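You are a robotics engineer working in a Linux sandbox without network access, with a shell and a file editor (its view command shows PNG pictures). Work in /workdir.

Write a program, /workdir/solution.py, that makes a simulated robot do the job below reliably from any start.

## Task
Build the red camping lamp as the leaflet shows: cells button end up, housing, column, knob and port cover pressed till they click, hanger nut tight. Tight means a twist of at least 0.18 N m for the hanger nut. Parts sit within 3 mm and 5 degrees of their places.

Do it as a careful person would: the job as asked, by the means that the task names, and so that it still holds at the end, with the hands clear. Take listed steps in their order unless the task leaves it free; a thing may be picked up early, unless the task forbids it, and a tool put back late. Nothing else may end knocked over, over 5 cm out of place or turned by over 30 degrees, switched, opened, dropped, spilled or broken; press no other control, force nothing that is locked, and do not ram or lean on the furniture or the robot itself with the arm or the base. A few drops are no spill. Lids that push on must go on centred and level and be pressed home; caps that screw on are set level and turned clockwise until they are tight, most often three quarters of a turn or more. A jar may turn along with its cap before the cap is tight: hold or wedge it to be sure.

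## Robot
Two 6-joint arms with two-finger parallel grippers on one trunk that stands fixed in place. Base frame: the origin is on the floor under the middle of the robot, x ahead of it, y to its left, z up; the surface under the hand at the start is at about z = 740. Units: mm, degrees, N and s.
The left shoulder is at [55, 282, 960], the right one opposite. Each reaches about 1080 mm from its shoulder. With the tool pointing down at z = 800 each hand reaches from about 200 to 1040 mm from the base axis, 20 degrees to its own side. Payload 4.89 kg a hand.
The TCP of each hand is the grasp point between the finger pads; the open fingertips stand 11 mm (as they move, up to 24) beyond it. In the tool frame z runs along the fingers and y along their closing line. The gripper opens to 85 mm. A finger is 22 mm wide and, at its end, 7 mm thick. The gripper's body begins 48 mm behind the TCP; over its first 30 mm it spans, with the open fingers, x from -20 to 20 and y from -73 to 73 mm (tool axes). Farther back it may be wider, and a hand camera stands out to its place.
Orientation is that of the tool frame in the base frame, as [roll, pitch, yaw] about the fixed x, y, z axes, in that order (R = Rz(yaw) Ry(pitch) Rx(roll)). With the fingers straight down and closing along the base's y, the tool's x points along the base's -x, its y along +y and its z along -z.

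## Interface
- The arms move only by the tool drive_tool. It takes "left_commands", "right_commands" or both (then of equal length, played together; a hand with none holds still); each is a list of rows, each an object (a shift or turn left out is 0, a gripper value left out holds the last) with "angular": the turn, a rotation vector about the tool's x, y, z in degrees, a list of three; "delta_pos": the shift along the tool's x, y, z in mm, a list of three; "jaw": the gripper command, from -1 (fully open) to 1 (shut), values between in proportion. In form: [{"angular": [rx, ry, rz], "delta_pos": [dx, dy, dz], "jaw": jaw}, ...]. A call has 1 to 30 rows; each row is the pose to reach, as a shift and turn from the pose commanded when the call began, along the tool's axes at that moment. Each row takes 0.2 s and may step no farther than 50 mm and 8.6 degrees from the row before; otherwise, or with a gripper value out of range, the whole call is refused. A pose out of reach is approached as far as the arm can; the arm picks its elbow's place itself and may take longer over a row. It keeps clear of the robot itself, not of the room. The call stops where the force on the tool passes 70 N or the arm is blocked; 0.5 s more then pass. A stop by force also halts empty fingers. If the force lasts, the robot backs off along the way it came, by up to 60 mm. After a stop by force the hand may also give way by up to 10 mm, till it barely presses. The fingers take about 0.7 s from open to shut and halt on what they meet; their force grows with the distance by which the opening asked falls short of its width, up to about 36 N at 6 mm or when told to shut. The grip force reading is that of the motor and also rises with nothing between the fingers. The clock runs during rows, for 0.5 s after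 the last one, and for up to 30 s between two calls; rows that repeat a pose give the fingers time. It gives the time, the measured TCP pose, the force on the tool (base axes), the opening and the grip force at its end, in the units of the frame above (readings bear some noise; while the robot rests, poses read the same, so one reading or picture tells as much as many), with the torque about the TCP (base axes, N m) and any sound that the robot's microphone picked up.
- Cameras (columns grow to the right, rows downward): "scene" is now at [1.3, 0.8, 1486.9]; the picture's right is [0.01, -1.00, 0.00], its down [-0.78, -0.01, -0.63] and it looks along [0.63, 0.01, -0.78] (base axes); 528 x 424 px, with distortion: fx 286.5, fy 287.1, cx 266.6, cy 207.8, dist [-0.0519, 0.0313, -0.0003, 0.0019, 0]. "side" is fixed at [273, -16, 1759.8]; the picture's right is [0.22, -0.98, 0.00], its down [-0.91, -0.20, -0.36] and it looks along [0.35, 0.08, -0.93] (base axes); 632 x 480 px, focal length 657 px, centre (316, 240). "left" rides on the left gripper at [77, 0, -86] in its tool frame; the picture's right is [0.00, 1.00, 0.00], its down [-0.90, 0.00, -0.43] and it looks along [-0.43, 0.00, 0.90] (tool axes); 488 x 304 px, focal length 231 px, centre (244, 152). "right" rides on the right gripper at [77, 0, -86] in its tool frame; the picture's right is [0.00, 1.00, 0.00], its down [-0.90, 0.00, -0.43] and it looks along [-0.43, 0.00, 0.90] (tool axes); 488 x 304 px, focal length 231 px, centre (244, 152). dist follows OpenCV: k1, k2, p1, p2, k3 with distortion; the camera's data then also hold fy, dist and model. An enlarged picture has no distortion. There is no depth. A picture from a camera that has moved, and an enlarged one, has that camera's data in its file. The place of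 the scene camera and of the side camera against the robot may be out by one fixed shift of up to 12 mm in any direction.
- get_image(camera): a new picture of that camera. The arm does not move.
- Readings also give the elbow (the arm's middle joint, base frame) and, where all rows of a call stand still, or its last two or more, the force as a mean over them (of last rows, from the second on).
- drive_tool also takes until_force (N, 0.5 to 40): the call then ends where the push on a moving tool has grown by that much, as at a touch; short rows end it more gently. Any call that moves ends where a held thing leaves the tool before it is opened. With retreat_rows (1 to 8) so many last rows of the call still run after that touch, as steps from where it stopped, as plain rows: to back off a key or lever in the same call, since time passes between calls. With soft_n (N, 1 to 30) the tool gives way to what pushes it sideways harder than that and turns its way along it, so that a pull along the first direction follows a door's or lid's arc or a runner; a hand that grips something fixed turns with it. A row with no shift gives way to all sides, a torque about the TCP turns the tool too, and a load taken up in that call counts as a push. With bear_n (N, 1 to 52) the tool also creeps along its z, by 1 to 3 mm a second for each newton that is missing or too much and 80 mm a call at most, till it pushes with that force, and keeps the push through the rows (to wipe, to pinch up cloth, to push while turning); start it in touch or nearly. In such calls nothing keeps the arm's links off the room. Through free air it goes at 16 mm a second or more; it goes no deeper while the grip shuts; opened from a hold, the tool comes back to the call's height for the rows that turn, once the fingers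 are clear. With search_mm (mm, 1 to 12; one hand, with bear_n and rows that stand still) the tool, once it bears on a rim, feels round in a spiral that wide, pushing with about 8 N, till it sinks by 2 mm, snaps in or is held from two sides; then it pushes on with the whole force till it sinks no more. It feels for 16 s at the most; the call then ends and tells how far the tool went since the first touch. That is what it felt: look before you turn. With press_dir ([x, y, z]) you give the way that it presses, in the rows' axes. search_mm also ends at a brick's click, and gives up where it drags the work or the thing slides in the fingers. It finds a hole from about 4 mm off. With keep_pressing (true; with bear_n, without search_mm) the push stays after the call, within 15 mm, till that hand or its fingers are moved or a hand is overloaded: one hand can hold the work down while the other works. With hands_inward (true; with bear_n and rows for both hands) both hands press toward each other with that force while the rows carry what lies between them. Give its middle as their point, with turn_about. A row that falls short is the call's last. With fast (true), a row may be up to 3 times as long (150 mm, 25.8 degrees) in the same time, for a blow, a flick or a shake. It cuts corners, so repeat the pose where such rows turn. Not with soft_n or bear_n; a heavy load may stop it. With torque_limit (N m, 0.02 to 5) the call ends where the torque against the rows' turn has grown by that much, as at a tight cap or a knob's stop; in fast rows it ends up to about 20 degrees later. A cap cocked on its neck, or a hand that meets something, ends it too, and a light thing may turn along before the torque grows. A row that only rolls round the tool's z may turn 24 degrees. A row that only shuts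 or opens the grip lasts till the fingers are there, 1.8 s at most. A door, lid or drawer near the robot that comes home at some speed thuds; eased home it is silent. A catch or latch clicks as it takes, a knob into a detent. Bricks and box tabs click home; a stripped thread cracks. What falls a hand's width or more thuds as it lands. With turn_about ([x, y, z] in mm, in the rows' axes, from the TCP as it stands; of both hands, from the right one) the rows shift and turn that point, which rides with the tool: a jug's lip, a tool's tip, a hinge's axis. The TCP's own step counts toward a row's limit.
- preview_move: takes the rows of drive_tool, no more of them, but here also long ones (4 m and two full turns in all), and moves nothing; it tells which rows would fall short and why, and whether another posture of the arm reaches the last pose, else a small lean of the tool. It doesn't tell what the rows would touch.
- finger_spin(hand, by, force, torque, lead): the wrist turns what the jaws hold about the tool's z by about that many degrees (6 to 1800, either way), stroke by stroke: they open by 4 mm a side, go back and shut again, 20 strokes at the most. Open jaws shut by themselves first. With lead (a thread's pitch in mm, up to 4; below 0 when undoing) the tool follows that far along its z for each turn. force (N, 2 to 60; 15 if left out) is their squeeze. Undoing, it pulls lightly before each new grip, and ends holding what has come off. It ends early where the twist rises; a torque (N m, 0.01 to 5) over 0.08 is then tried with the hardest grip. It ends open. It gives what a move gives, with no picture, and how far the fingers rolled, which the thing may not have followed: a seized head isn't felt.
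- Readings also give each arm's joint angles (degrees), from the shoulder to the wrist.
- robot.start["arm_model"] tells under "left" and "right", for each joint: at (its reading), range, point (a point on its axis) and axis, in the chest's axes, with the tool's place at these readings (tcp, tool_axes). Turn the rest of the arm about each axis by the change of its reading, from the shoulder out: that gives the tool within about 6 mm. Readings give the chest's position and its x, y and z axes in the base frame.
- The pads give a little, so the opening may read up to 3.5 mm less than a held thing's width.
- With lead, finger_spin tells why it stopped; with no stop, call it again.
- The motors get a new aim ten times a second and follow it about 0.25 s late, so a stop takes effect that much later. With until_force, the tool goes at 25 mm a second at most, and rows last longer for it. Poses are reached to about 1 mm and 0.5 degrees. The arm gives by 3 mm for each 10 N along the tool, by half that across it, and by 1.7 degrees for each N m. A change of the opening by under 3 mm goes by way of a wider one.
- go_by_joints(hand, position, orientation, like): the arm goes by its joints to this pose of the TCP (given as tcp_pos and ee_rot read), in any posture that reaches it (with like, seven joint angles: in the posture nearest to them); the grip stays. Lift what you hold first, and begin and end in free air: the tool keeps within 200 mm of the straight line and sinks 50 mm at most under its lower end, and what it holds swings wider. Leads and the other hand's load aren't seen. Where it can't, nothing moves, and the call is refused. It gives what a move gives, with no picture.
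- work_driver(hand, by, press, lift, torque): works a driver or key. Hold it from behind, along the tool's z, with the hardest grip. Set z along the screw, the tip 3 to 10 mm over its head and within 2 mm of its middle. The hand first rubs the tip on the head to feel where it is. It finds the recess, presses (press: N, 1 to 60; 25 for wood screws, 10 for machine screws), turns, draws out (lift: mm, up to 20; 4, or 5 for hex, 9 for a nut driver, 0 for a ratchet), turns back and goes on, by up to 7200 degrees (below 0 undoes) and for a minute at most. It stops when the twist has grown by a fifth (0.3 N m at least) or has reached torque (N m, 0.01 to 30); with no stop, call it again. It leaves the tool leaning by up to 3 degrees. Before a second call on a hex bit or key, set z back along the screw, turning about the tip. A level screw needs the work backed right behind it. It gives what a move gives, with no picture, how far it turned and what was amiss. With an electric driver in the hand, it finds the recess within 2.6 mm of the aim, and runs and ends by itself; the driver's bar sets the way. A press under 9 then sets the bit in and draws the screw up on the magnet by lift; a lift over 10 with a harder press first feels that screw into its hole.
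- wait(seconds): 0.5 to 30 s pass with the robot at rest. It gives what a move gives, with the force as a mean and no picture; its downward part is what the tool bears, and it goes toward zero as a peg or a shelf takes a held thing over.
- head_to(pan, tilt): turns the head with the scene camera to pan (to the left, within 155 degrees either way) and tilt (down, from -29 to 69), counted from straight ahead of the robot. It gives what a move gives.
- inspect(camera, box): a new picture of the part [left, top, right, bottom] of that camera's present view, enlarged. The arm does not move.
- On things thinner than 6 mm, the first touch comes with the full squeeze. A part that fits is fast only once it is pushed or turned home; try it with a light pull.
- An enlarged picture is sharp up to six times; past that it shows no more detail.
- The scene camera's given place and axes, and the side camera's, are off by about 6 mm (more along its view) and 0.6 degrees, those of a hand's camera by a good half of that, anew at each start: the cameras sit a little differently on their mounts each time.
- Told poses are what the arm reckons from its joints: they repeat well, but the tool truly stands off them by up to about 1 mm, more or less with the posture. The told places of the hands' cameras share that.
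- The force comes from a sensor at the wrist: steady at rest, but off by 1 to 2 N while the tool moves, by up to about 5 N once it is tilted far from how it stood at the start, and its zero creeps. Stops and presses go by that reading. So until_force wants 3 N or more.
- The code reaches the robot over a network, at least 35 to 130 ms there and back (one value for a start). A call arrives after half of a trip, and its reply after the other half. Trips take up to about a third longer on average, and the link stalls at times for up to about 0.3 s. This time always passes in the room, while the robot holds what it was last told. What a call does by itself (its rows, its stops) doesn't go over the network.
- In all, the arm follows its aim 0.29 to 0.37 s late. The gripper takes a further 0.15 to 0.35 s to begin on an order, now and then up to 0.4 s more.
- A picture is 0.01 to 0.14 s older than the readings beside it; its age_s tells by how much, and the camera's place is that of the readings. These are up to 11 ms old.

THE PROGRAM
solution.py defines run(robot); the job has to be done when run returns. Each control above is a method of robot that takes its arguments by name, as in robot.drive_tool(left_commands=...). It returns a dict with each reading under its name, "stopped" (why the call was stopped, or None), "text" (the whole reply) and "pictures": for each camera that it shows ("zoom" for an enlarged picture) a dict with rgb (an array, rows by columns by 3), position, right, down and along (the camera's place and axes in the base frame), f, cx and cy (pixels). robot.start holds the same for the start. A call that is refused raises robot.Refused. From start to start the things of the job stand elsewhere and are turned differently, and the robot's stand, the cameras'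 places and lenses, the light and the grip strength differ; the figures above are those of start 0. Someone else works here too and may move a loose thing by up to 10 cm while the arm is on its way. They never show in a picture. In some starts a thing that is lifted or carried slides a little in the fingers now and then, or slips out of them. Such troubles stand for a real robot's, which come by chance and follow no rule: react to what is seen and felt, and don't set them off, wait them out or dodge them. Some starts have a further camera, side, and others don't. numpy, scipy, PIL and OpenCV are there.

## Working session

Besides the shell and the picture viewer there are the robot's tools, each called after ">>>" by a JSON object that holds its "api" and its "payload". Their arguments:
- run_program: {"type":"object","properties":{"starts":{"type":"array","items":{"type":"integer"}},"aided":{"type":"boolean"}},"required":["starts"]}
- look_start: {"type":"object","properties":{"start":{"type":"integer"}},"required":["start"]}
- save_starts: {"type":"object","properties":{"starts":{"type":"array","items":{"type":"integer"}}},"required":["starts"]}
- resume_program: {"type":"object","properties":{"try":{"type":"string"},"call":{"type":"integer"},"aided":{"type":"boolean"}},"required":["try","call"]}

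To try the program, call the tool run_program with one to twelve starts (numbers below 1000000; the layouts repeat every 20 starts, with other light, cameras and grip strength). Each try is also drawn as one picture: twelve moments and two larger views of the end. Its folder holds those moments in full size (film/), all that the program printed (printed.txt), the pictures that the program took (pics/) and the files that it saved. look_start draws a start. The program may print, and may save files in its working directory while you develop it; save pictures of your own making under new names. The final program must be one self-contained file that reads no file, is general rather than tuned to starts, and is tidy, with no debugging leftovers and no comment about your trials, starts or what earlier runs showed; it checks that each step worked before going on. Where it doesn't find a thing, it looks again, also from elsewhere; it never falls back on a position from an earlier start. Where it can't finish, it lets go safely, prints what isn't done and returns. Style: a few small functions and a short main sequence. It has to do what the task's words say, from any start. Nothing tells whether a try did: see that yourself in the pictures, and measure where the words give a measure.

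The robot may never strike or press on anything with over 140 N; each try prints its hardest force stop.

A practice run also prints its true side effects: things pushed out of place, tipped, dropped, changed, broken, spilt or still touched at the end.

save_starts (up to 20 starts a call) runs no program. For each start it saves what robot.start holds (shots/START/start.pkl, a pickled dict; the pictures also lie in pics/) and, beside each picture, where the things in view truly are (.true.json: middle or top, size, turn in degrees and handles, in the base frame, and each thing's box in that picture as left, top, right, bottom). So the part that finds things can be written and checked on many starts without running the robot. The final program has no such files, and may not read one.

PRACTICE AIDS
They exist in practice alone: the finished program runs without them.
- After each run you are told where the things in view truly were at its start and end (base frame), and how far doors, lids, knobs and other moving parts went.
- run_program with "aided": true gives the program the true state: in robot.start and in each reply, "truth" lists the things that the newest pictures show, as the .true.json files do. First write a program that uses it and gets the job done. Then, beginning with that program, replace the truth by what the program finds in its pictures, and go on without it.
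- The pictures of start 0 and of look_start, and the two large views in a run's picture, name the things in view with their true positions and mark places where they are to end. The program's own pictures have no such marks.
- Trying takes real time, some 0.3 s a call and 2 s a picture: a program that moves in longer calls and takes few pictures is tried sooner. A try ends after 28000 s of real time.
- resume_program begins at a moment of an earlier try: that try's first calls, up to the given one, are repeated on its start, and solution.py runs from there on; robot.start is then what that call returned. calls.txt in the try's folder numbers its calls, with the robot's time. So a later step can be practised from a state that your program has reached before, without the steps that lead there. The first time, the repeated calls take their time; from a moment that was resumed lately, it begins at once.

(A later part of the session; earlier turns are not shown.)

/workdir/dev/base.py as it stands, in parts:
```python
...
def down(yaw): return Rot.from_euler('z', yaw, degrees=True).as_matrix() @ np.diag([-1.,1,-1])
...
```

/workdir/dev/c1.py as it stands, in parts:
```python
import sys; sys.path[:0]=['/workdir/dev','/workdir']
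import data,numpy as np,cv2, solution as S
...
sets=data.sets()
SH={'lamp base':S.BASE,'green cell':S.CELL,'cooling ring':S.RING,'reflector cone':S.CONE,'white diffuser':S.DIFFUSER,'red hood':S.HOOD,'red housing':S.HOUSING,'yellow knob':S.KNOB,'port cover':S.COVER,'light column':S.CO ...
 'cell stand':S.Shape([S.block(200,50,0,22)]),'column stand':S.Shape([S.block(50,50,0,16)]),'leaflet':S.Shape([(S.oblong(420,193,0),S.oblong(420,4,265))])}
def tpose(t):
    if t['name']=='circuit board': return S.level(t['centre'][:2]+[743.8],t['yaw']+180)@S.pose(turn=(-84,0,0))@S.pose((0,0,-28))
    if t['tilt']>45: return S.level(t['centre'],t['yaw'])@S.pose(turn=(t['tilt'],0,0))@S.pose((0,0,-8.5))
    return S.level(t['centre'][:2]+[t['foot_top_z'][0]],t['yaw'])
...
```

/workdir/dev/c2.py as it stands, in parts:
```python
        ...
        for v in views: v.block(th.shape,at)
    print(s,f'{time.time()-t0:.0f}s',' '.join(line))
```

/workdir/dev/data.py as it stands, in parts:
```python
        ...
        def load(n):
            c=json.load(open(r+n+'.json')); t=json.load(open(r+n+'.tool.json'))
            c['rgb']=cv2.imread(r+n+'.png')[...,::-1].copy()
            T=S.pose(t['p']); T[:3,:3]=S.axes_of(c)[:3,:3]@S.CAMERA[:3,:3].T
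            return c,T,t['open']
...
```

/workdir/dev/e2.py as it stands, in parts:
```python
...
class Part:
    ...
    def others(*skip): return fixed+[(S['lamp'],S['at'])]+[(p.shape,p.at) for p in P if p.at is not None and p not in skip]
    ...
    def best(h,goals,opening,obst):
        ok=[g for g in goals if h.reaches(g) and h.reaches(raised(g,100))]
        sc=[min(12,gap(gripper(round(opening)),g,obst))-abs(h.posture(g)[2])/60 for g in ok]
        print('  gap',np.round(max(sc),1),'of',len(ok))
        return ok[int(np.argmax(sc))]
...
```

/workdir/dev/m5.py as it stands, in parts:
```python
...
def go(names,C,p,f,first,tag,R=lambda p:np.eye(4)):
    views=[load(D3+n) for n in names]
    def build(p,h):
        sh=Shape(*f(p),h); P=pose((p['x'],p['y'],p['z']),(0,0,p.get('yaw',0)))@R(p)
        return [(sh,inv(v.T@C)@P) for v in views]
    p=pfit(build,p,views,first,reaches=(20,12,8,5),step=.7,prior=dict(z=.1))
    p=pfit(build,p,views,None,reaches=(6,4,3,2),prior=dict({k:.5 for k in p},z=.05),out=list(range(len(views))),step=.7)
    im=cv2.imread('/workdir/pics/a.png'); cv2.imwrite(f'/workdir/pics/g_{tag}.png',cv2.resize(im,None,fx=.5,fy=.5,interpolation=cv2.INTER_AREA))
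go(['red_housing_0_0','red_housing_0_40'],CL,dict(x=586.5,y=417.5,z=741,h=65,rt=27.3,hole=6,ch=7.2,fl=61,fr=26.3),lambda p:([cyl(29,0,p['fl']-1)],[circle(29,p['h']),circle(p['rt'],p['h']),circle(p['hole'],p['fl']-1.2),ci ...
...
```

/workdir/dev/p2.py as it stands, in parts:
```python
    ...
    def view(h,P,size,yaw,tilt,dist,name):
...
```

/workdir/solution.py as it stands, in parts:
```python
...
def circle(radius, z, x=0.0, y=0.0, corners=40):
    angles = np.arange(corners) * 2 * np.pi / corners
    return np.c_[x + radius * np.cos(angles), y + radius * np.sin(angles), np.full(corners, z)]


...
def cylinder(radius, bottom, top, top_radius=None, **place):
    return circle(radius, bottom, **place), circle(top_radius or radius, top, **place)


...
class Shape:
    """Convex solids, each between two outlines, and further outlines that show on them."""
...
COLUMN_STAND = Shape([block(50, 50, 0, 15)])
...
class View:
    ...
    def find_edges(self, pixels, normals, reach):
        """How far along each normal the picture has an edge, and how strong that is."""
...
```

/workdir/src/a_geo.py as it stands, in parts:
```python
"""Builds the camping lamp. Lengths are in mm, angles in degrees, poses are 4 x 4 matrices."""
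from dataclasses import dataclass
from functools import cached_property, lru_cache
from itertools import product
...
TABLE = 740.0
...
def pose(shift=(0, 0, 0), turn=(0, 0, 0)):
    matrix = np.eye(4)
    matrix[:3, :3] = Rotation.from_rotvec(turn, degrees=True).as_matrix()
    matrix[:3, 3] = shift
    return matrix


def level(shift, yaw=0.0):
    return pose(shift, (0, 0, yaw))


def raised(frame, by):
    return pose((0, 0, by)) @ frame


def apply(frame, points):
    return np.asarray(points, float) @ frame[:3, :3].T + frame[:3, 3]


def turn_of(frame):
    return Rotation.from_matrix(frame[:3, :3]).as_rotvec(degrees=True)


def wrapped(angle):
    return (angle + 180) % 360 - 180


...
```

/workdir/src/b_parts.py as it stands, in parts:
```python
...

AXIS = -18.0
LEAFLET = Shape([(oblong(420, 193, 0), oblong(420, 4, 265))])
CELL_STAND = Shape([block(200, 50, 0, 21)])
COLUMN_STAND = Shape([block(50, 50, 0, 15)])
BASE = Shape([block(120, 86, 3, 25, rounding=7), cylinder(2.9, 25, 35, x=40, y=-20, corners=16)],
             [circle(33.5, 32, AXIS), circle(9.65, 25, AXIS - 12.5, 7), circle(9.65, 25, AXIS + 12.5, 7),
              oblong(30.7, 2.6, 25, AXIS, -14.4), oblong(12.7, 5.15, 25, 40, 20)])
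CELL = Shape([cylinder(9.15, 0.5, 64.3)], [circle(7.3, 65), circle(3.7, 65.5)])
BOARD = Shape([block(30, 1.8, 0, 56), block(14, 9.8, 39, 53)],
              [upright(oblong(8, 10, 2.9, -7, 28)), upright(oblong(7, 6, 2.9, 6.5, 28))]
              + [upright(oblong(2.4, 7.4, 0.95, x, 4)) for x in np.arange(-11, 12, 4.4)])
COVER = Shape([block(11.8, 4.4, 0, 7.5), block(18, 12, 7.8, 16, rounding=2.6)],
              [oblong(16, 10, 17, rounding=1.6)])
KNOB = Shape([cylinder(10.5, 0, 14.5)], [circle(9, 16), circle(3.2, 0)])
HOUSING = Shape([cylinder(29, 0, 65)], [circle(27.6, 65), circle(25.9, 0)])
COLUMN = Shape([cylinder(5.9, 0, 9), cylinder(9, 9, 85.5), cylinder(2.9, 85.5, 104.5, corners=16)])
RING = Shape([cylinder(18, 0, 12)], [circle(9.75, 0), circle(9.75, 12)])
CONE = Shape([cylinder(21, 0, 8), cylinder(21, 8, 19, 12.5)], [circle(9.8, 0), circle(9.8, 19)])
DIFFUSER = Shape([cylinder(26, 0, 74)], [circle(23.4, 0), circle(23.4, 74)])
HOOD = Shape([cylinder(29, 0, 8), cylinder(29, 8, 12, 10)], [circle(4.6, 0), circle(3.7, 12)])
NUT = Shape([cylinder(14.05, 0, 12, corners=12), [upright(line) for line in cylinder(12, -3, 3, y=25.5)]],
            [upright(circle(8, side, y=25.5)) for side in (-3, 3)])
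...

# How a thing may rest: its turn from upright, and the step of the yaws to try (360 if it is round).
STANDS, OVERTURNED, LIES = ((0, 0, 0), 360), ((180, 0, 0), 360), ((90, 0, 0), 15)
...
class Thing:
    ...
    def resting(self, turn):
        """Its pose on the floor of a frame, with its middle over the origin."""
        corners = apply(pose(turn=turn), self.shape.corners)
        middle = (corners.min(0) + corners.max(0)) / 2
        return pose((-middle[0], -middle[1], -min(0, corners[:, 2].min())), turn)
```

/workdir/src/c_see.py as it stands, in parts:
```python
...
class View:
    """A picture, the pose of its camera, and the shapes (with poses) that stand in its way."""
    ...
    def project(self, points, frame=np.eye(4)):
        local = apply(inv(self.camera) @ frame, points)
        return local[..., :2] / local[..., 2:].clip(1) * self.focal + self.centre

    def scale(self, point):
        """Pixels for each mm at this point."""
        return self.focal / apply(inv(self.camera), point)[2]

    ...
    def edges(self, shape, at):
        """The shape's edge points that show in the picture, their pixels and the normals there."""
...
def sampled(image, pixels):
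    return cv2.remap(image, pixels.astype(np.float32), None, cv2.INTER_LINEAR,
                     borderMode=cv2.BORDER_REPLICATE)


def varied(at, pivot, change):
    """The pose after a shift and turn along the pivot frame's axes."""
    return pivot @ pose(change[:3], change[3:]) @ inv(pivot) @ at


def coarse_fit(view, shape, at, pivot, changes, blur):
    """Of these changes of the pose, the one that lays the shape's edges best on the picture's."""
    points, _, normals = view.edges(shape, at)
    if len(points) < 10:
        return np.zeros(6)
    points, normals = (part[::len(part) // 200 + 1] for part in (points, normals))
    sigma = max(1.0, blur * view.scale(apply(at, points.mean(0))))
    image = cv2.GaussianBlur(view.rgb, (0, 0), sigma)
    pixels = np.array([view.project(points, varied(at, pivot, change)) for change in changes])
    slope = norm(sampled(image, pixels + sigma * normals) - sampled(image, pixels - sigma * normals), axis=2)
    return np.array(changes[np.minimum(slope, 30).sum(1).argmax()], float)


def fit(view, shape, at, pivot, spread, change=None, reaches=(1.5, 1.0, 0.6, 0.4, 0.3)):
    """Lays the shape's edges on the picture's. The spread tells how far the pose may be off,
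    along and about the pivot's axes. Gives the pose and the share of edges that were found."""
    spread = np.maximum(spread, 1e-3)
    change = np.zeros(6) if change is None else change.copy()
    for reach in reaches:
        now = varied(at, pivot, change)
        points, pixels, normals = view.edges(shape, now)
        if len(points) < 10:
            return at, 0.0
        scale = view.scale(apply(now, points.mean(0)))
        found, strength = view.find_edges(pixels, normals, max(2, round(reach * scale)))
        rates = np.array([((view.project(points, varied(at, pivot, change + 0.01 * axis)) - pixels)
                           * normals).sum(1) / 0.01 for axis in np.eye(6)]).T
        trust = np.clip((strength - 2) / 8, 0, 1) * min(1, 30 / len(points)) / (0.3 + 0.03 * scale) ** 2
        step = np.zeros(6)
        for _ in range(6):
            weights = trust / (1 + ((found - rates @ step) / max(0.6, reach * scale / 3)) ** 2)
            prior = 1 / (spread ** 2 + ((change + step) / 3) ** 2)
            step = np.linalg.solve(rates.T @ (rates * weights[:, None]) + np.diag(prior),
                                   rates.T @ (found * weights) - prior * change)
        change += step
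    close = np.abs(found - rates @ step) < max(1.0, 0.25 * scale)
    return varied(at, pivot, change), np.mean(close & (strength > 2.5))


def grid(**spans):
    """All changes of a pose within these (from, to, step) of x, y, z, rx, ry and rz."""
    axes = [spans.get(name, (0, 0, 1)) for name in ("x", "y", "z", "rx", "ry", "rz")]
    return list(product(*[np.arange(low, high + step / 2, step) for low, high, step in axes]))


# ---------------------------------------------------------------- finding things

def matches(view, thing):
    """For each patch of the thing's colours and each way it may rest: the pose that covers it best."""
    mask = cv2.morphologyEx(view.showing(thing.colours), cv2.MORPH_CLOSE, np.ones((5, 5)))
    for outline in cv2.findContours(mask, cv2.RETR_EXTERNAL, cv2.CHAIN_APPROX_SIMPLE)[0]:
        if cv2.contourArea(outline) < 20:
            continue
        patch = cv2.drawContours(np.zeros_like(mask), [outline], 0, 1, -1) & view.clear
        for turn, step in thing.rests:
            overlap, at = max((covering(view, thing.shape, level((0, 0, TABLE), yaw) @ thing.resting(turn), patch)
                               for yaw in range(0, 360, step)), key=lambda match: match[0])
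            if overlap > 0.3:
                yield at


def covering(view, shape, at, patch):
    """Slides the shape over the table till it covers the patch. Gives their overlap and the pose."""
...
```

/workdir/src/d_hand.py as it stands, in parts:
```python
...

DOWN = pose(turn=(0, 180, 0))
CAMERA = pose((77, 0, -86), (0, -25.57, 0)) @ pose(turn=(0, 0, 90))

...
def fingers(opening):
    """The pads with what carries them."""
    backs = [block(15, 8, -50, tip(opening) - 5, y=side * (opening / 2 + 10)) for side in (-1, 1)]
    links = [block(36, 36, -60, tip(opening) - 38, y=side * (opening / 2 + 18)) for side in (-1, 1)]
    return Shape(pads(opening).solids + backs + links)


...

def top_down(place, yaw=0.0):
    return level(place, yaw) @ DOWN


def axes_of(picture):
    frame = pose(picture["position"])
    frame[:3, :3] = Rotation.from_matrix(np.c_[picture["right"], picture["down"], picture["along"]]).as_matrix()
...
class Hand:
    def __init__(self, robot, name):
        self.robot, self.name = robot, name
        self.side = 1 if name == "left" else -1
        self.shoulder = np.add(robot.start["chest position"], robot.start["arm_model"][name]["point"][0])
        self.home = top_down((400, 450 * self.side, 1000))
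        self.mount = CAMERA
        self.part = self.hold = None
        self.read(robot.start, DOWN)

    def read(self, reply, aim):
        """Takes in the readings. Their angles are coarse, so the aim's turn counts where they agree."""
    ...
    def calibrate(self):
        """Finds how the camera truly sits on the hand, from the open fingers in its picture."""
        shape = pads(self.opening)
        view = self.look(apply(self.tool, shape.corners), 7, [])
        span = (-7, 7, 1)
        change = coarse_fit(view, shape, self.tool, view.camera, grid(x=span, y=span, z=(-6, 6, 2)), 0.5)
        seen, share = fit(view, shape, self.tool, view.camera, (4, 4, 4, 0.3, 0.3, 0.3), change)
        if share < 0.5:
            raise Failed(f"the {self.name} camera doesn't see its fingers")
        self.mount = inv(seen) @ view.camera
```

```bash
cd /workdir && python3 - <<'E'
import pickle
s=pickle.load(open('shots/0/start.pkl','rb'))
print(s.keys()); print(s['arm_model']['left']['range'])
E
grep -n -i -A12 "STEP 11" runs/01[2-4]_start0/printed.txt | cut -c1-230 | head -50; grep -h "snap" runs/008_start0/printed.txt | head -3 | cut -c1-300; ls runs/006_start33 2>/dev/null | head; ls runs/006_start20 | grep cl_ | grep png | tr '\n' ' '
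```

```text
dict_keys(['stopped', 'text', 't', 'left_tcp_pos', 'left_ee_rot', 'left_wrist_force', 'left_moment', 'left_opening', 'left_grasp_force', 'left_joint angles', 'left_elbow', 'right_tcp_pos', 'right_ee_rot', 'right_wrist_force', 'right_moment', 'right_opening', 'right_grasp_force', 'right_joint angles', 'right_elbow', 'chest position', 'chest axes', 'head pan, tilt', 'pictures', 'arm_model'])
[[-170.0, 170.0], [-95.0, 112.0], [0.0, 0.0], [2.0, 164.0], [-66.0, 273.0], [-170.0, 170.0], [-175.0, 175.0]]
runs/012_start0/printed.txt:16:STEP 11 hanger nut
runs/012_start0/printed.txt-17-  gap -13.6 of 12
runs/012_start0/printed.txt-18-hanger nut seen [ 855.28 -184.74  740.09] [ -0.   -0.  112.3] 0.83
runs/012_start0/printed.txt-19-  grip stopped in row 3 (right hand): the force on the tool changed by as much as was asked; the commanded pose now lies on the row's line, as far along as the tool got 0.0 [ 0.13 -0.09 63.81] [ -46.
runs/012_start0/printed.txt-20-Traceback (most recent call last):
runs/012_start0/printed.txt-21-  File "<frozen runpy>", line 203, in _run_module_as_main
runs/012_start0/printed.txt-22-  File "<frozen runpy>", line 88, in _run_code
runs/012_start0/printed.txt-24-    got = runpy.run_path("solution.py")["run"](Robot())
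runs/012_start0/printed.txt-25-  File "solution.py", line 560, in run
runs/012_start0/printed.txt-26-    else: pick(h,p,tops(p))
runs/012_start0/printed.txt-27-          ~~~~^^^^^^^^^^^^^
runs/012_start0/printed.txt-28-  File "solution.py", line 500, in pick
--
runs/013_start0/printed.txt:3:STEP 11 hanger nut
runs/013_start0/printed.txt-4-  gap 10.7 of 18
runs/013_start0/printed.txt-5-hanger nut seen [ 855.29 -185.04  740.09] [ -0.   -0.  112.3] 0.84
runs/013_start0/printed.txt-6-  grip None 27.6 [ 2.05  0.09 27.04] [ -41.5 -155.1    7.3] [ 0.1 -0.4  0.5]
runs/013_start0/printed.txt-7-  gap 11.9 of 11
runs/013_start0/printed.txt-8-  held [-0.21 -0.02 -0.61] [0.1 0.1 0.2] foot [ 1.87  0.04 26.43] 0.74
runs/013_start0/printed.txt-9-  set down [ 560.78 -329.36  740.73] [ 0.   0.1 29.8]
runs/013_start0/printed.txt-10-  gap 11.9 of 11
runs/013_start0/printed.txt-11-hanger nut seen [ 561.13 -329.53  740.05] [-0.  -0.  29.5] 0.89
runs/013_start0/printed.txt-12-  grip None 27.6 [ 0.28  0.46 26.65] [ -46.6 -173.9    0. ] [-0.2 -0.6  0.3]
runs/013_start0/printed.txt-13-  gap 4.8 of 34
runs/013_start0/printed.txt-14-  held [ 0.26 -0.3  -0.75] [ 0.3 -0.2  0.3] foot [4.20e-01 2.00e-02 2.59e+01] 0.89
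runs/013_start0/printed.txt-15-  lamp [6.3991e+02 1.0000e-01 7.4023e+02] [  -0.     0.  -151.6] 0.81
   down foot [40.13 19.92 18.83] F [-0.4  0.6  1.3] [-0.06, -0.1, 0.0] 12.0 t 136.0 heard: snap | stopped in row 5 (left hand): the force on the tool changed by as much as was asked; the commanded pose now lies on the row's line, as far along as the tool got
   press 6 foot [ 40.59 -20.99  27.9 ] F [-3.5  1.   5.2] [0.07, 0.29, 0.02] 20.9 t 166.9 heard: snap
cl_circuit_board_3.png cl_cooling_ring_4.png cl_green_cell_1.png cl_green_cell_2.png cl_hanger_nut_12.png cl_lamp_base_0.png cl_light_column_11.png cl_port_cover_10.png cl_red_hood_7.png cl_red_housing_8.png cl_reflector_cone_5.png cl_white_diffuser_6.png cl_yellow_knob_9.png 
```

```bash
cd /workdir && cp -r src src_old && python3 - <<'E'
import re
p='src/b_parts.py'; s=open(p).read()
s=s[:s.index('# How a thing may rest')]
s+='''# How a thing may rest: its turn from upright, and how high over the table.
STANDS, OVERTURNED, LIES = ((0, 0, 0), 0), ((180, 0, 0), 0), ((90, 0, 0), 0)
ON_END, IN_STAND, FRONT_UP, FRONT_DOWN = ((0, 90, 0), 0), ((0, 0, 0), 7), ((-84, 0, 0), 0), ((84, 0, 0), 0)


@dataclass(eq=False)
class Thing:
    name: str
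    shape: Shape
    colours: tuple
    symmetry: int  # the least turn about its z after which it looks and fits the same
    rests: tuple = (STANDS,)
    at: np.ndarray = field(default=None, init=False)

    def ways_to_rest(self, step):
        """For each rest, its poses with the middle over the origin, at yaws this far apart."""
        for turn, height in self.rests:
            corners = apply(pose(turn=turn), self.shape.corners)
            low, high = corners.min(0), corners.max(0)
            rest = pose((*-(low + high)[:2] / 2, TABLE + height - min(0, low[2])), turn)
            span = self.symmetry if abs(rest[2, 2]) > 0.9 else 360
            yield [level((0, 0, 0), yaw) @ rest for yaw in range(0, span, step)]

    @property
    def corners(self):
        return apply(self.at, self.shape.corners)

    @property
    def middle(self):
        return (self.corners.min(0) + self.corners.max(0)) / 2


@dataclass(eq=False)
class Part(Thing):
    seat: tuple = (0, 0, 0)  # where its origin belongs on the base
    entry: float = 0  # how far over its seat it first meets the lamp
    grip: np.ndarray = None  # the pose of the fingertips on it, for mounting
    clicks: bool = False


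def parts_in_order():
    """The parts in the order of the leaflet."""
    def part(name, shape, colours, symmetry, rests, seat, entry, grip, clicks=False):
        grip = top_down((0, -3, grip), 90) if shape is BOARD else top_down((0, 0, grip))
        return Part(name, shape, colours, symmetry, rests, seat, entry, grip, clicks)

    tumbles = (STANDS, OVERTURNED, LIES)
    return [
        part("first cell", CELL, ("green",), ROUND, tumbles, (AXIS - 12.5, 7, 6), 19, 48),
        part("second cell", CELL, ("green",), ROUND, tumbles, (AXIS + 12.5, 7, 6), 19, 48),
        part("board", BOARD, ("blue",), 360, (FRONT_UP, FRONT_DOWN), (AXIS, -14.4, 10), 15, 40),
        part("port cover", COVER, ("pale", "dark"), 180, (*tumbles, ON_END), (40, 20, 19), 6, 10, True),
        part("knob", KNOB, ("yellow",), ROUND, tumbles, (40, -20, 26), 10, 8, True),
        part("housing", HOUSING, ("red",), ROUND, tumbles, (AXIS, 0, 26.3), 48, 42, True),
        part("column", COLUMN, ("pale",), ROUND, (IN_STAND, STANDS, LIES), (AXIS, 0, 77.3), 9, 58, True),
        part("ring", RING, ("dark",), ROUND, (STANDS, LIES), (AXIS, 0, 86.2), 96, 4),
        part("cone", CONE, ("pale", "dark"), ROUND, (STANDS, OVERTURNED), (AXIS, 0, 98.2), 84, 2),
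        part("diffuser", DIFFUSER, ("pale",), ROUND, (STANDS, LIES), (AXIS, 0, 86.2), 96, 52),
        part("hood", HOOD, ("red",), ROUND, (STANDS, OVERTURNED), (AXIS, 0, 161), 21, 2),
        part("nut", NUT, ("dark",), 180, (STANDS, LIES, ON_END), (AXIS, 0, 173.2), 9.5, 3),
    ]

'''
s=s.replace("AXIS = -18.0\n","AXIS = -18.0\nROUND = 10\n")
open(p,'w').write(s)

p='src/a_geo.py'; s=open(p).read()
s=s.replace("from dataclasses import dataclass\n","from collections import namedtuple\nfrom dataclasses import dataclass, field\n")
s=s.replace('''def raised(frame, by):''','''def top_down(place, yaw=0.0):
    """The pose of a tool that points straight down."""
    return level(place, yaw) @ pose(turn=(0, 180, 0))


def raised(frame, by):''')
open(p,'w').write(s)

p='src/d_hand.py'; s=open(p).read()
s=s.replace('''def top_down(place, yaw=0.0):
    return level(place, yaw) @ DOWN


''','').replace("DOWN = pose(turn=(0, 180, 0))\n","").replace("self.read(robot.start, DOWN)","self.read(robot.start, top_down((0, 0, 0)))")
s=s.replace("seen, share = fit(view","seen, share, _ = fit(view")
open(p,'w').write(s)

p='src/c_see.py'; s=open(p).read()
a=s.index('def coarse_fit'); b=s.index('def fit(')
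s=s[:a]+'''def grid(x=(0,), y=(0,), z=(0,), rx=(0,), ry=(0,), rz=(0,)):
    """All changes of a pose that are made of these shifts and turns."""
    return np.array(list(product(x, y, z, rx, ry, rz)), float)


def coarse_fit(view, shape, at, pivot, changes, blur):
    """Of these changes of the pose, the one that lays the shape's edges best on the picture's."""
    points, _, normals = view.edges(shape, at)
    if len(points) < 10:
        return np.zeros(6)
    points, normals = (part[::len(part) // 150 + 1] for part in (points, normals))
    sigma = max(1.0, blur * view.scale(apply(at, points.mean(0))))
    image = cv2.GaussianBlur(view.rgb, (0, 0), sigma)
    turns = Rotation.from_rotvec(changes[:, 3:], degrees=True).as_matrix()
    pixels = view.project(apply(inv(pivot) @ at, points) @ turns.transpose(0, 2, 1) + changes[:, None, :3], pivot)
    slope = norm(sampled(image, pixels + sigma * normals) - sampled(image, pixels - sigma * normals), axis=2)
    return changes[np.minimum(slope, 30).sum(1).argmax()]


Fit = namedtuple("Fit", "at share merit")


'''+s[b:]
s=s.replace('''along and about the pivot's axes. Gives the pose and the share of edges that were found."""''','''along and about the pivot's axes. Gives the pose, the share of edge points that were found,
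    and by how many those outnumber the others."""''')
s=s.replace("            return at, 0.0\n","            return Fit(at, 0.0, -np.inf)\n")
s=s.replace('''    close = np.abs(found - rates @ step) < max(1.0, 0.25 * scale)
    return varied(at, pivot, change), np.mean(close & (strength > 2.5))
''','''    met = (np.abs(found - rates @ step) < max(1.0, 0.25 * scale)) & (strength > 2.5)
    return Fit(varied(at, pivot, change), met.mean(), (2 * met - 1).sum())
''')
a=s.index('def grid(**spans)'); b=s.index('# ---------------------------------------------------------------- finding things')
s=s[:a]+s[b:]
s=s.replace('''        for turn, step in thing.rests:
            overlap, at = max((covering(view, thing.shape, level((0, 0, TABLE), yaw) @ thing.resting(turn), patch)
                               for yaw in range(0, 360, step)), key=lambda match: match[0])
''','''        for poses in thing.ways_to_rest(15):
            overlap, at = max((covering(view, thing.shape, at, patch) for at in poses), key=lambda match: match[0])
''')
s+='''
def settle(view, shape, at, reach, yaw):
    """Fits a shape that rests on the table within so many mm and degrees of this pose."""
    pivot = pose(apply(at, shape.corners).mean(0))
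    step = max(0.7, reach / 10)
    shifts = np.arange(-reach, reach + 0.1, step)
    change = coarse_fit(view, shape, at, pivot, grid(shifts, shifts, rz=np.linspace(-yaw, yaw, 5)), 0.6 * step)
    return fit(view, shape, at, pivot, (reach, reach, 0.2, 0, 0, yaw), change, (2 * step, step, 0.6, 0.4, 0.3))


def recognise(view, thing):
    """Of all ways in which the thing may rest near its expected place, the one that fits best."""
    place = pose((*thing.middle[:2], 0))
    poses = [place @ at for poses in thing.ways_to_rest(15) for at in poses]
    return max((settle(view, thing.shape, at, 8, 6) for at in poses), key=lambda found: found.merit)

'''
open(p,'w').write(s)

p='src/d_hand.py'; s=open(p).read()
s=s.replace('''        span = (-7, 7, 1)
        change = coarse_fit(view, shape, self.tool, view.camera, grid(x=span, y=span, z=(-6, 6, 2)), 0.5)
''','''        change = coarse_fit(view, shape, self.tool, view.camera, grid(range(-7, 8), range(-7, 8), range(-6, 7, 2)), 0.5)
''')
open(p,'w').write(s)
E
echo > /tmp/empty.py; ./mk.sh /tmp/empty.py
cat > dev/c3.py <<'E'
"""close-up recognition offline"""
import sys,time; sys.path[:0]=['/workdir/dev','/workdir']
import data,numpy as np,cv2
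from solution import *
from c1 import tpose,SH
sets=data.sets()
NAME={'green_cell':'first cell','circuit_board':'board','cooling_ring':'ring','hanger_nut':'nut','light_column':'column','port_cover':'port cover','red_hood':'hood','red_housing':'housing','reflector_cone':'cone','white_diffuser':'diffuser','yellow_knob':'knob','lamp_base':'base'}
rng=np.random.default_rng(0)
for s in map(int,sys.argv[1:]):
    d=sets[s]; line=[]; t0=time.time()
    for p in d['views']:
        if p['tag']=='sv': continue
        n=p['tag'][3:].rsplit('_',1)[0]
        th={t.name:t for t in parts_in_order()+[Thing('base',BASE,('dark',),360)]}[NAME[n]]
        v=View(p,p['camera'],[(fingers(round(p['opening'])),p['tool'])])
        cands=[t for t in d['truth'] if t['name']==n.replace('_',' ')]
        t=min(cands,key=lambda t:norm(v.project(np.array(t['centre']))-v.size/2))
        v.blockers+=[(SH[o['name']],tpose(o)) for o in d['truth'] if o is not t and norm(np.subtract(o['centre'],t['centre']))<150]
        th.at=pose((*rng.uniform(-3,3,2),0))@tpose(t)
        place=pose((*th.middle[:2],0))
        res=[max((settle(v,th.shape,place@a,8,6) for a in ps),key=lambda f:f.merit) for ps in th.ways_to_rest(15)]
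        k=int(np.argmax([r.merit for r in res])); r=res[k]; T=tpose(t)
        dy=wrapped(turn_of(r.at@inv(T))[2]); dy=0 if th.symmetry==ROUND else (dy+th.symmetry/2)%th.symmetry-th.symmetry/2
        sec=sorted(x.merit for x in res)[-2] if len(res)>1 else 0
        line.append(f"{th.name.split()[-1][:5]}{'!%d'%k if k else ''} {r.share:.2f} {r.merit:.0f}/{sec:.0f} e{norm((r.at-T)[:2,3]):.0f}"+(f" y{dy:.0f}" if abs(dy)>2 else ''))
    print(s,f'{time.time()-t0:.0f}s',' | '.join(line),flush=True)
E
python3 dev/c3.py 20 21 22 23 24 > /tmp/o1 & python3 dev/c3.py 25 26 27 28 29 > /tmp/o2; wait; cat /tmp/o1 /tmp/o2
```

```text
20 14s board 0.90 264/140 e1 | ring 0.85 153/-54 e1 | cell 0.85 130/121 e1 | cell 0.91 147/113 e2 | nut 0.81 161/-126 e0 | base 0.93 446/0 e2 | colum 0.75 64/48 e0 | cover 0.93 143/-41 e1 | hood 0.85 263/178 e1 | housi 0.84 253/239 e1 | cone 0.89 304/-11 e1 | diffu 0.98 312/16 e0 | knob 0.83 132/102 e1
21 13s board 0.73 147/45 e0 | ring 0.82 144/-127 e0 | cell 0.80 108/88 e1 | cell 0.88 136/107 e0 | nut 0.78 142/-79 e1 | base 0.83 311/0 e1 | colum!1 0.84 77/63 e4 | cover 0.88 130/13 e1 | hood 0.84 258/169 e1 | housi 0.82 236/197 e0 | cone 0.92 327/-32 e1 | diffu 0.98 311/-17 e1 | knob 0.85 134/101 e0
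22 13s board 0.88 249/126 e1 | ring 0.84 152/-77 e1 | cell 0.77 98/66 e2 | cell 0.89 137/99 e1 | nut 0.78 156/-93 e0 | base 0.90 362/0 e1 | colum 0.73 60/43 e1 | cover 0.94 158/6 e0 | hood 0.85 272/173 e1 | housi 0.83 235/171 e1 | cone 0.81 251/-11 e0 | diffu 0.95 299/30 e1 | knob 0.88 144/102 e1
23 14s board 0.88 253/135 e0 | ring 0.85 160/-71 e0 | cell 0.85 133/100 e1 | cell 0.89 147/102 e1 | nut 0.83 189/-95 e0 | base 0.89 380/0 e1 | colum 0.76 67/43 e0 | cover 0.89 131/3 e0 | hood 0.85 281/185 e0 | housi 0.88 286/203 e1 | cone 0.85 281/-21 e0 | diffu 0.99 326/29 e1 | knob 0.86 143/105 e1
24 13s board 0.76 162/103 e0 | ring 0.82 144/-67 e1 | cell 0.81 110/74 e1 | cell 0.86 129/86 e1 | nut 0.72 120/-72 e1 | base 0.77 257/0 e0 | colum 0.82 80/64 e1 | cover 0.88 132/0 e1 | hood 0.85 265/167 e0 | housi!1 0.78 200/168 e0 | cone 0.85 271/-26 e0 | diffu 0.98 311/16 e0 | knob 0.86 138/100 e1
25 14s board 0.75 150/61 e1 | ring 0.81 138/-66 e1 | cell 0.92 156/116 e1 | cell 0.90 149/110 e1 | nut 0.72 115/-105 e1 | base 0.92 434/0 e1 | colum 0.79 72/55 e1 | cover 0.87 123/45 e0 | hood 0.83 251/158 e1 | housi 0.83 251/219 e0 | cone 0.86 286/-3 e0 | diffu 0.98 312/3 e1 | knob 0.87 148/100 e2
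26 14s board 0.74 149/74 e1 | ring 0.87 165/-74 e1 | cell 0.86 134/98 e1 | cell 0.91 153/118 e0 | nut 0.77 146/-112 e1 | base 0.83 316/0 e2 | colum 0.78 70/38 e1 | cover 0.95 159/-3 e1 | hood 0.85 274/185 e1 | housi 0.88 287/268 e1 | cone 0.93 344/0 e1 | diffu 0.98 314/-9 e2 | knob 0.88 151/108 e1
27 14s board 0.78 175/118 e1 | ring 0.87 162/-95 e1 | cell 0.85 130/95 e1 | cell 0.92 155/112 e0 | nut 0.82 161/-55 e1 | base 0.92 370/0 e0 | colum 0.84 84/48 e1 | cover 0.95 154/18 e1 | hood 0.86 271/186 e0 | housi 0.86 268/229 e0 | cone 0.91 320/21 e1 | diffu 0.99 317/64 e1 | knob 0.85 137/97 e1
28 14s board 0.85 231/101 e1 | ring 0.84 151/-73 e2 | cell 0.84 131/79 e0 | cell 0.87 140/109 e0 | nut 0.76 136/-107 e2 | base 0.92 406/0 e0 | colum 0.81 77/63 e1 | cover 0.95 152/-16 e1 | hood 0.85 268/179 e1 | housi 0.88 293/253 e1 | cone 0.85 279/1 e2 | diffu 0.96 301/-8 e1 | knob 0.88 155/108 e1
29 13s board 0.89 249/121 e1 | ring 0.85 155/-64 e1 | cell 0.90 150/112 e0 | cell 0.90 147/110 e0 | nut 0.72 114/-98 e0 | base 0.89 406/0 e1 | colum 0.79 69/47 e0 | cover 0.87 130/-2 e0 | hood 0.86 270/180 e1 | housi 0.82 236/210 e0 | cone 0.88 300/-21 e0 | diffu 0.98 310/24 e0 | knob 0.83 129/89 e1
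```

```bash
cd /workdir && cat > dev/c4.py <<'E'
import sys; sys.path[:0]=['/workdir/dev','/workdir']
import data,numpy as np,cv2
from solution import *
from c1 import tpose,SH
sets=data.sets()
ims=[]
for s,n,name,k in((24,'red_housing','housing',0),(24,'red_housing','housing',1),(26,'red_housing','housing',0),(21,'light_column','column',0)):
    d=sets[s]; p=[p for p in d['views'] if n in p['tag']][0]
    th={t.name:t for t in parts_in_order()}[name]; v=View(p,p['camera'],[(fingers(round(p['opening'])),p['tool'])])
    t=[t for t in d['truth'] if t['name']==n.replace('_',' ')][0]; th.at=tpose(t)
    v.blockers+=[(SH[o['name']],tpose(o)) for o in d['truth'] if o is not t and norm(np.subtract(o['centre'],t['centre']))<150]
    r=settle(v,th.shape,pose((*th.middle[:2],0))@list(th.ways_to_rest(15))[k][0],8,6)
    im=np.ascontiguousarray(((v.rgb/255)**.7*255).astype(np.uint8))
    pts,px,nr=v.edges(th.shape,r.at); f,st=v.find_edges(px,nr,2)
    for u,a,b in zip(px,f,st): cv2.circle(im,tuple(np.round(u).astype(int)),0,(0,255,0) if abs(a)<1 and b>2.5 else (0,0,255),-1)
    c=v.project(th.middle).astype(int); ims.append(cv2.resize(im[max(0,c[1]-140):,max(0,c[0]-130):][:280,:260],(520,560),interpolation=cv2.INTER_NEAREST))
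cv2.imwrite('pics/a.png',np.hstack(ims)[...,::-1])
E
python3 dev/c4.py
```

```text
(no output)
```

View /workdir/pics/a.png

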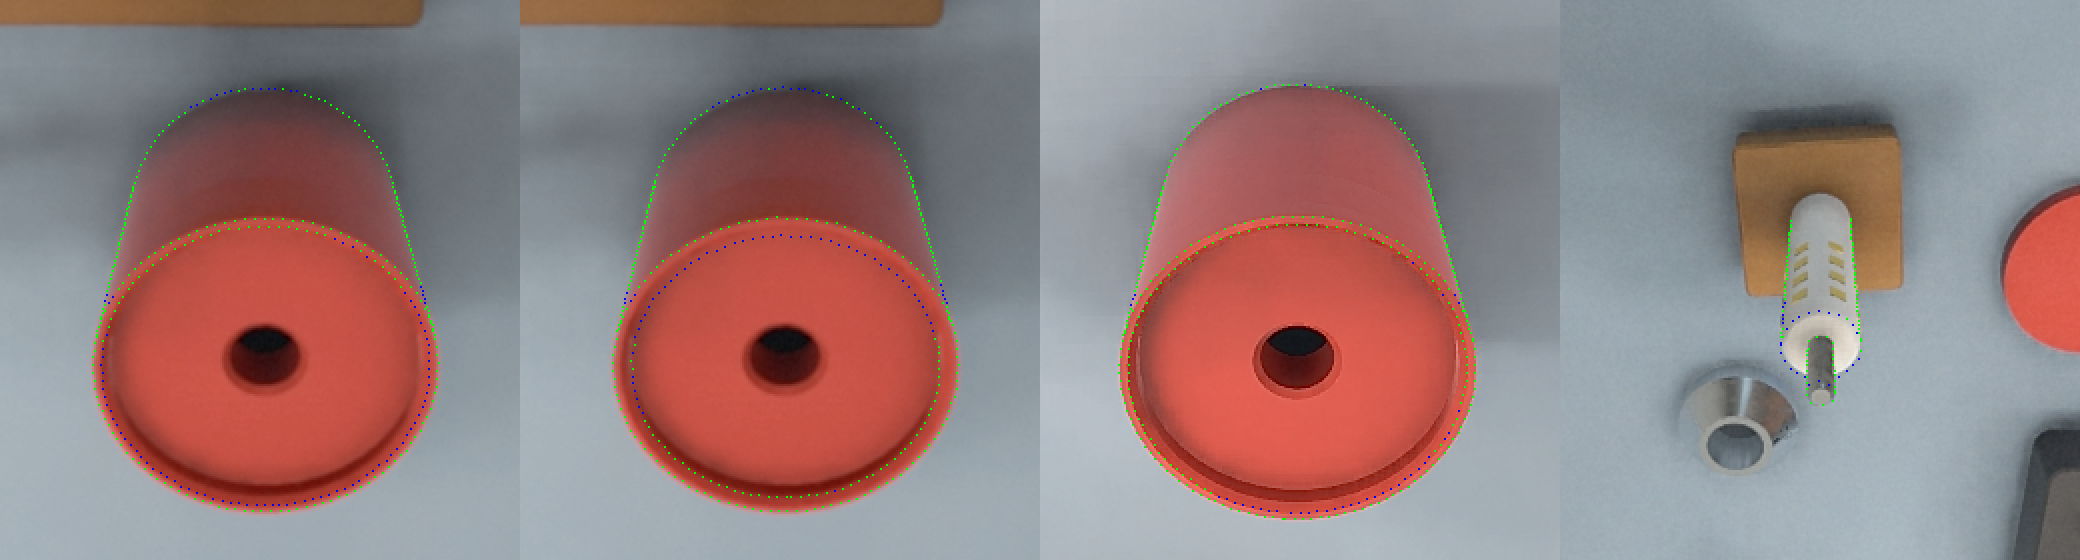

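```bash
cd /workdir && cat > dev/c5.py <<'E'
import sys; sys.path[:0]=['/workdir/dev','/workdir']
import data,numpy as np,cv2
from solution import *
from c1 import tpose,SH
SH['column stand']=COLUMN_STAND
sets=data.sets()
def views(n):
    out=[]
    for s in range(20,30):
        d=sets[s]; p=[p for p in d['views'] if n in p['tag']][0]
        v=View(p,p['camera'],[(fingers(round(p['opening'])),p['tool'])])
        t=min([t for t in d['truth'] if t['name']==n.replace('_',' ')],key=lambda t:norm(v.project(np.array(t['centre']))-v.size/2))
        v.blockers+=[(SH[o['name']],tpose(o)) for o in d['truth'] if o is not t and norm(np.subtract(o['centre'],t['centre']))<150]
        out.append((v,tpose(t)))
    return out
def test(V,sh,dz=0):
    r=[settle(v,sh,raised(T,dz),3,1) for v,T in V]
    return np.array([x.merit for x in r]),np.mean([x.share for x in r]),np.mean([norm((x.at-T)[:2,3]) for x,(v,T) in zip(r,V)])
V=views('light_column')
for R,top,r2 in product((8.8,9.0),(83.5,84,84.5,85),(None,7.8,8.2)):
    sh=Shape([cylinder(5.9,0,9),cylinder(R,9,top),cylinder(2.9,top,104.5,corners=16)],[circle(r2,85)] if r2 else [])
    m,s,e=test(V,sh); m2,_,_=test(V,sh,-7); print(R,top,r2,m.mean(),round(s,2),round(e,2),(m-m2).min(),(m-m2).mean())
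E
python3 dev/c5.py
```

```text
8.8 83.5 None 79.8 0.79 0.67 5 22.7
8.8 83.5 7.8 83.6 0.77 0.65 16 49.1
8.8 83.5 8.2 93.1 0.79 0.63 34 48.8
8.8 84 None 85.0 0.81 0.65 16 32.4
8.8 84 7.8 86.9 0.78 0.63 25 52.2
8.8 84 8.2 97.1 0.81 0.63 38 53.2
8.8 84.5 None 85.2 0.81 0.66 20 34.5
8.8 84.5 7.8 87.2 0.78 0.62 9 61.7
8.8 84.5 8.2 99.0 0.81 0.63 37 53.8
8.8 85 None 82.1 0.8 0.67 9 36.8
8.8 85 7.8 86.7 0.78 0.63 30 59.1
8.8 85 8.2 94.8 0.8 0.63 28 59.3
9.0 83.5 None 88.9 0.82 0.69 19 28.4
9.0 83.5 7.8 94.3 0.8 0.66 9 47.8
9.0 83.5 8.2 103.4 0.83 0.67 27 54.6
9.0 84 None 89.9 0.83 0.72 17 27.5
9.0 84 7.8 92.5 0.79 0.63 1 44.5
9.0 84 8.2 103.9 0.83 0.67 24 55.4
9.0 84.5 None 84.4 0.81 0.75 5 30.3
9.0 84.5 7.8 88.0 0.78 0.71 2 44.4
9.0 84.5 8.2 99.4 0.81 0.69 31 49.7
9.0 85 None 82.7 0.8 0.72 7 30.4
9.0 85 7.8 87.4 0.78 0.71 7 44.9
9.0 85 8.2 96.9 0.81 0.69 17 45.1
```

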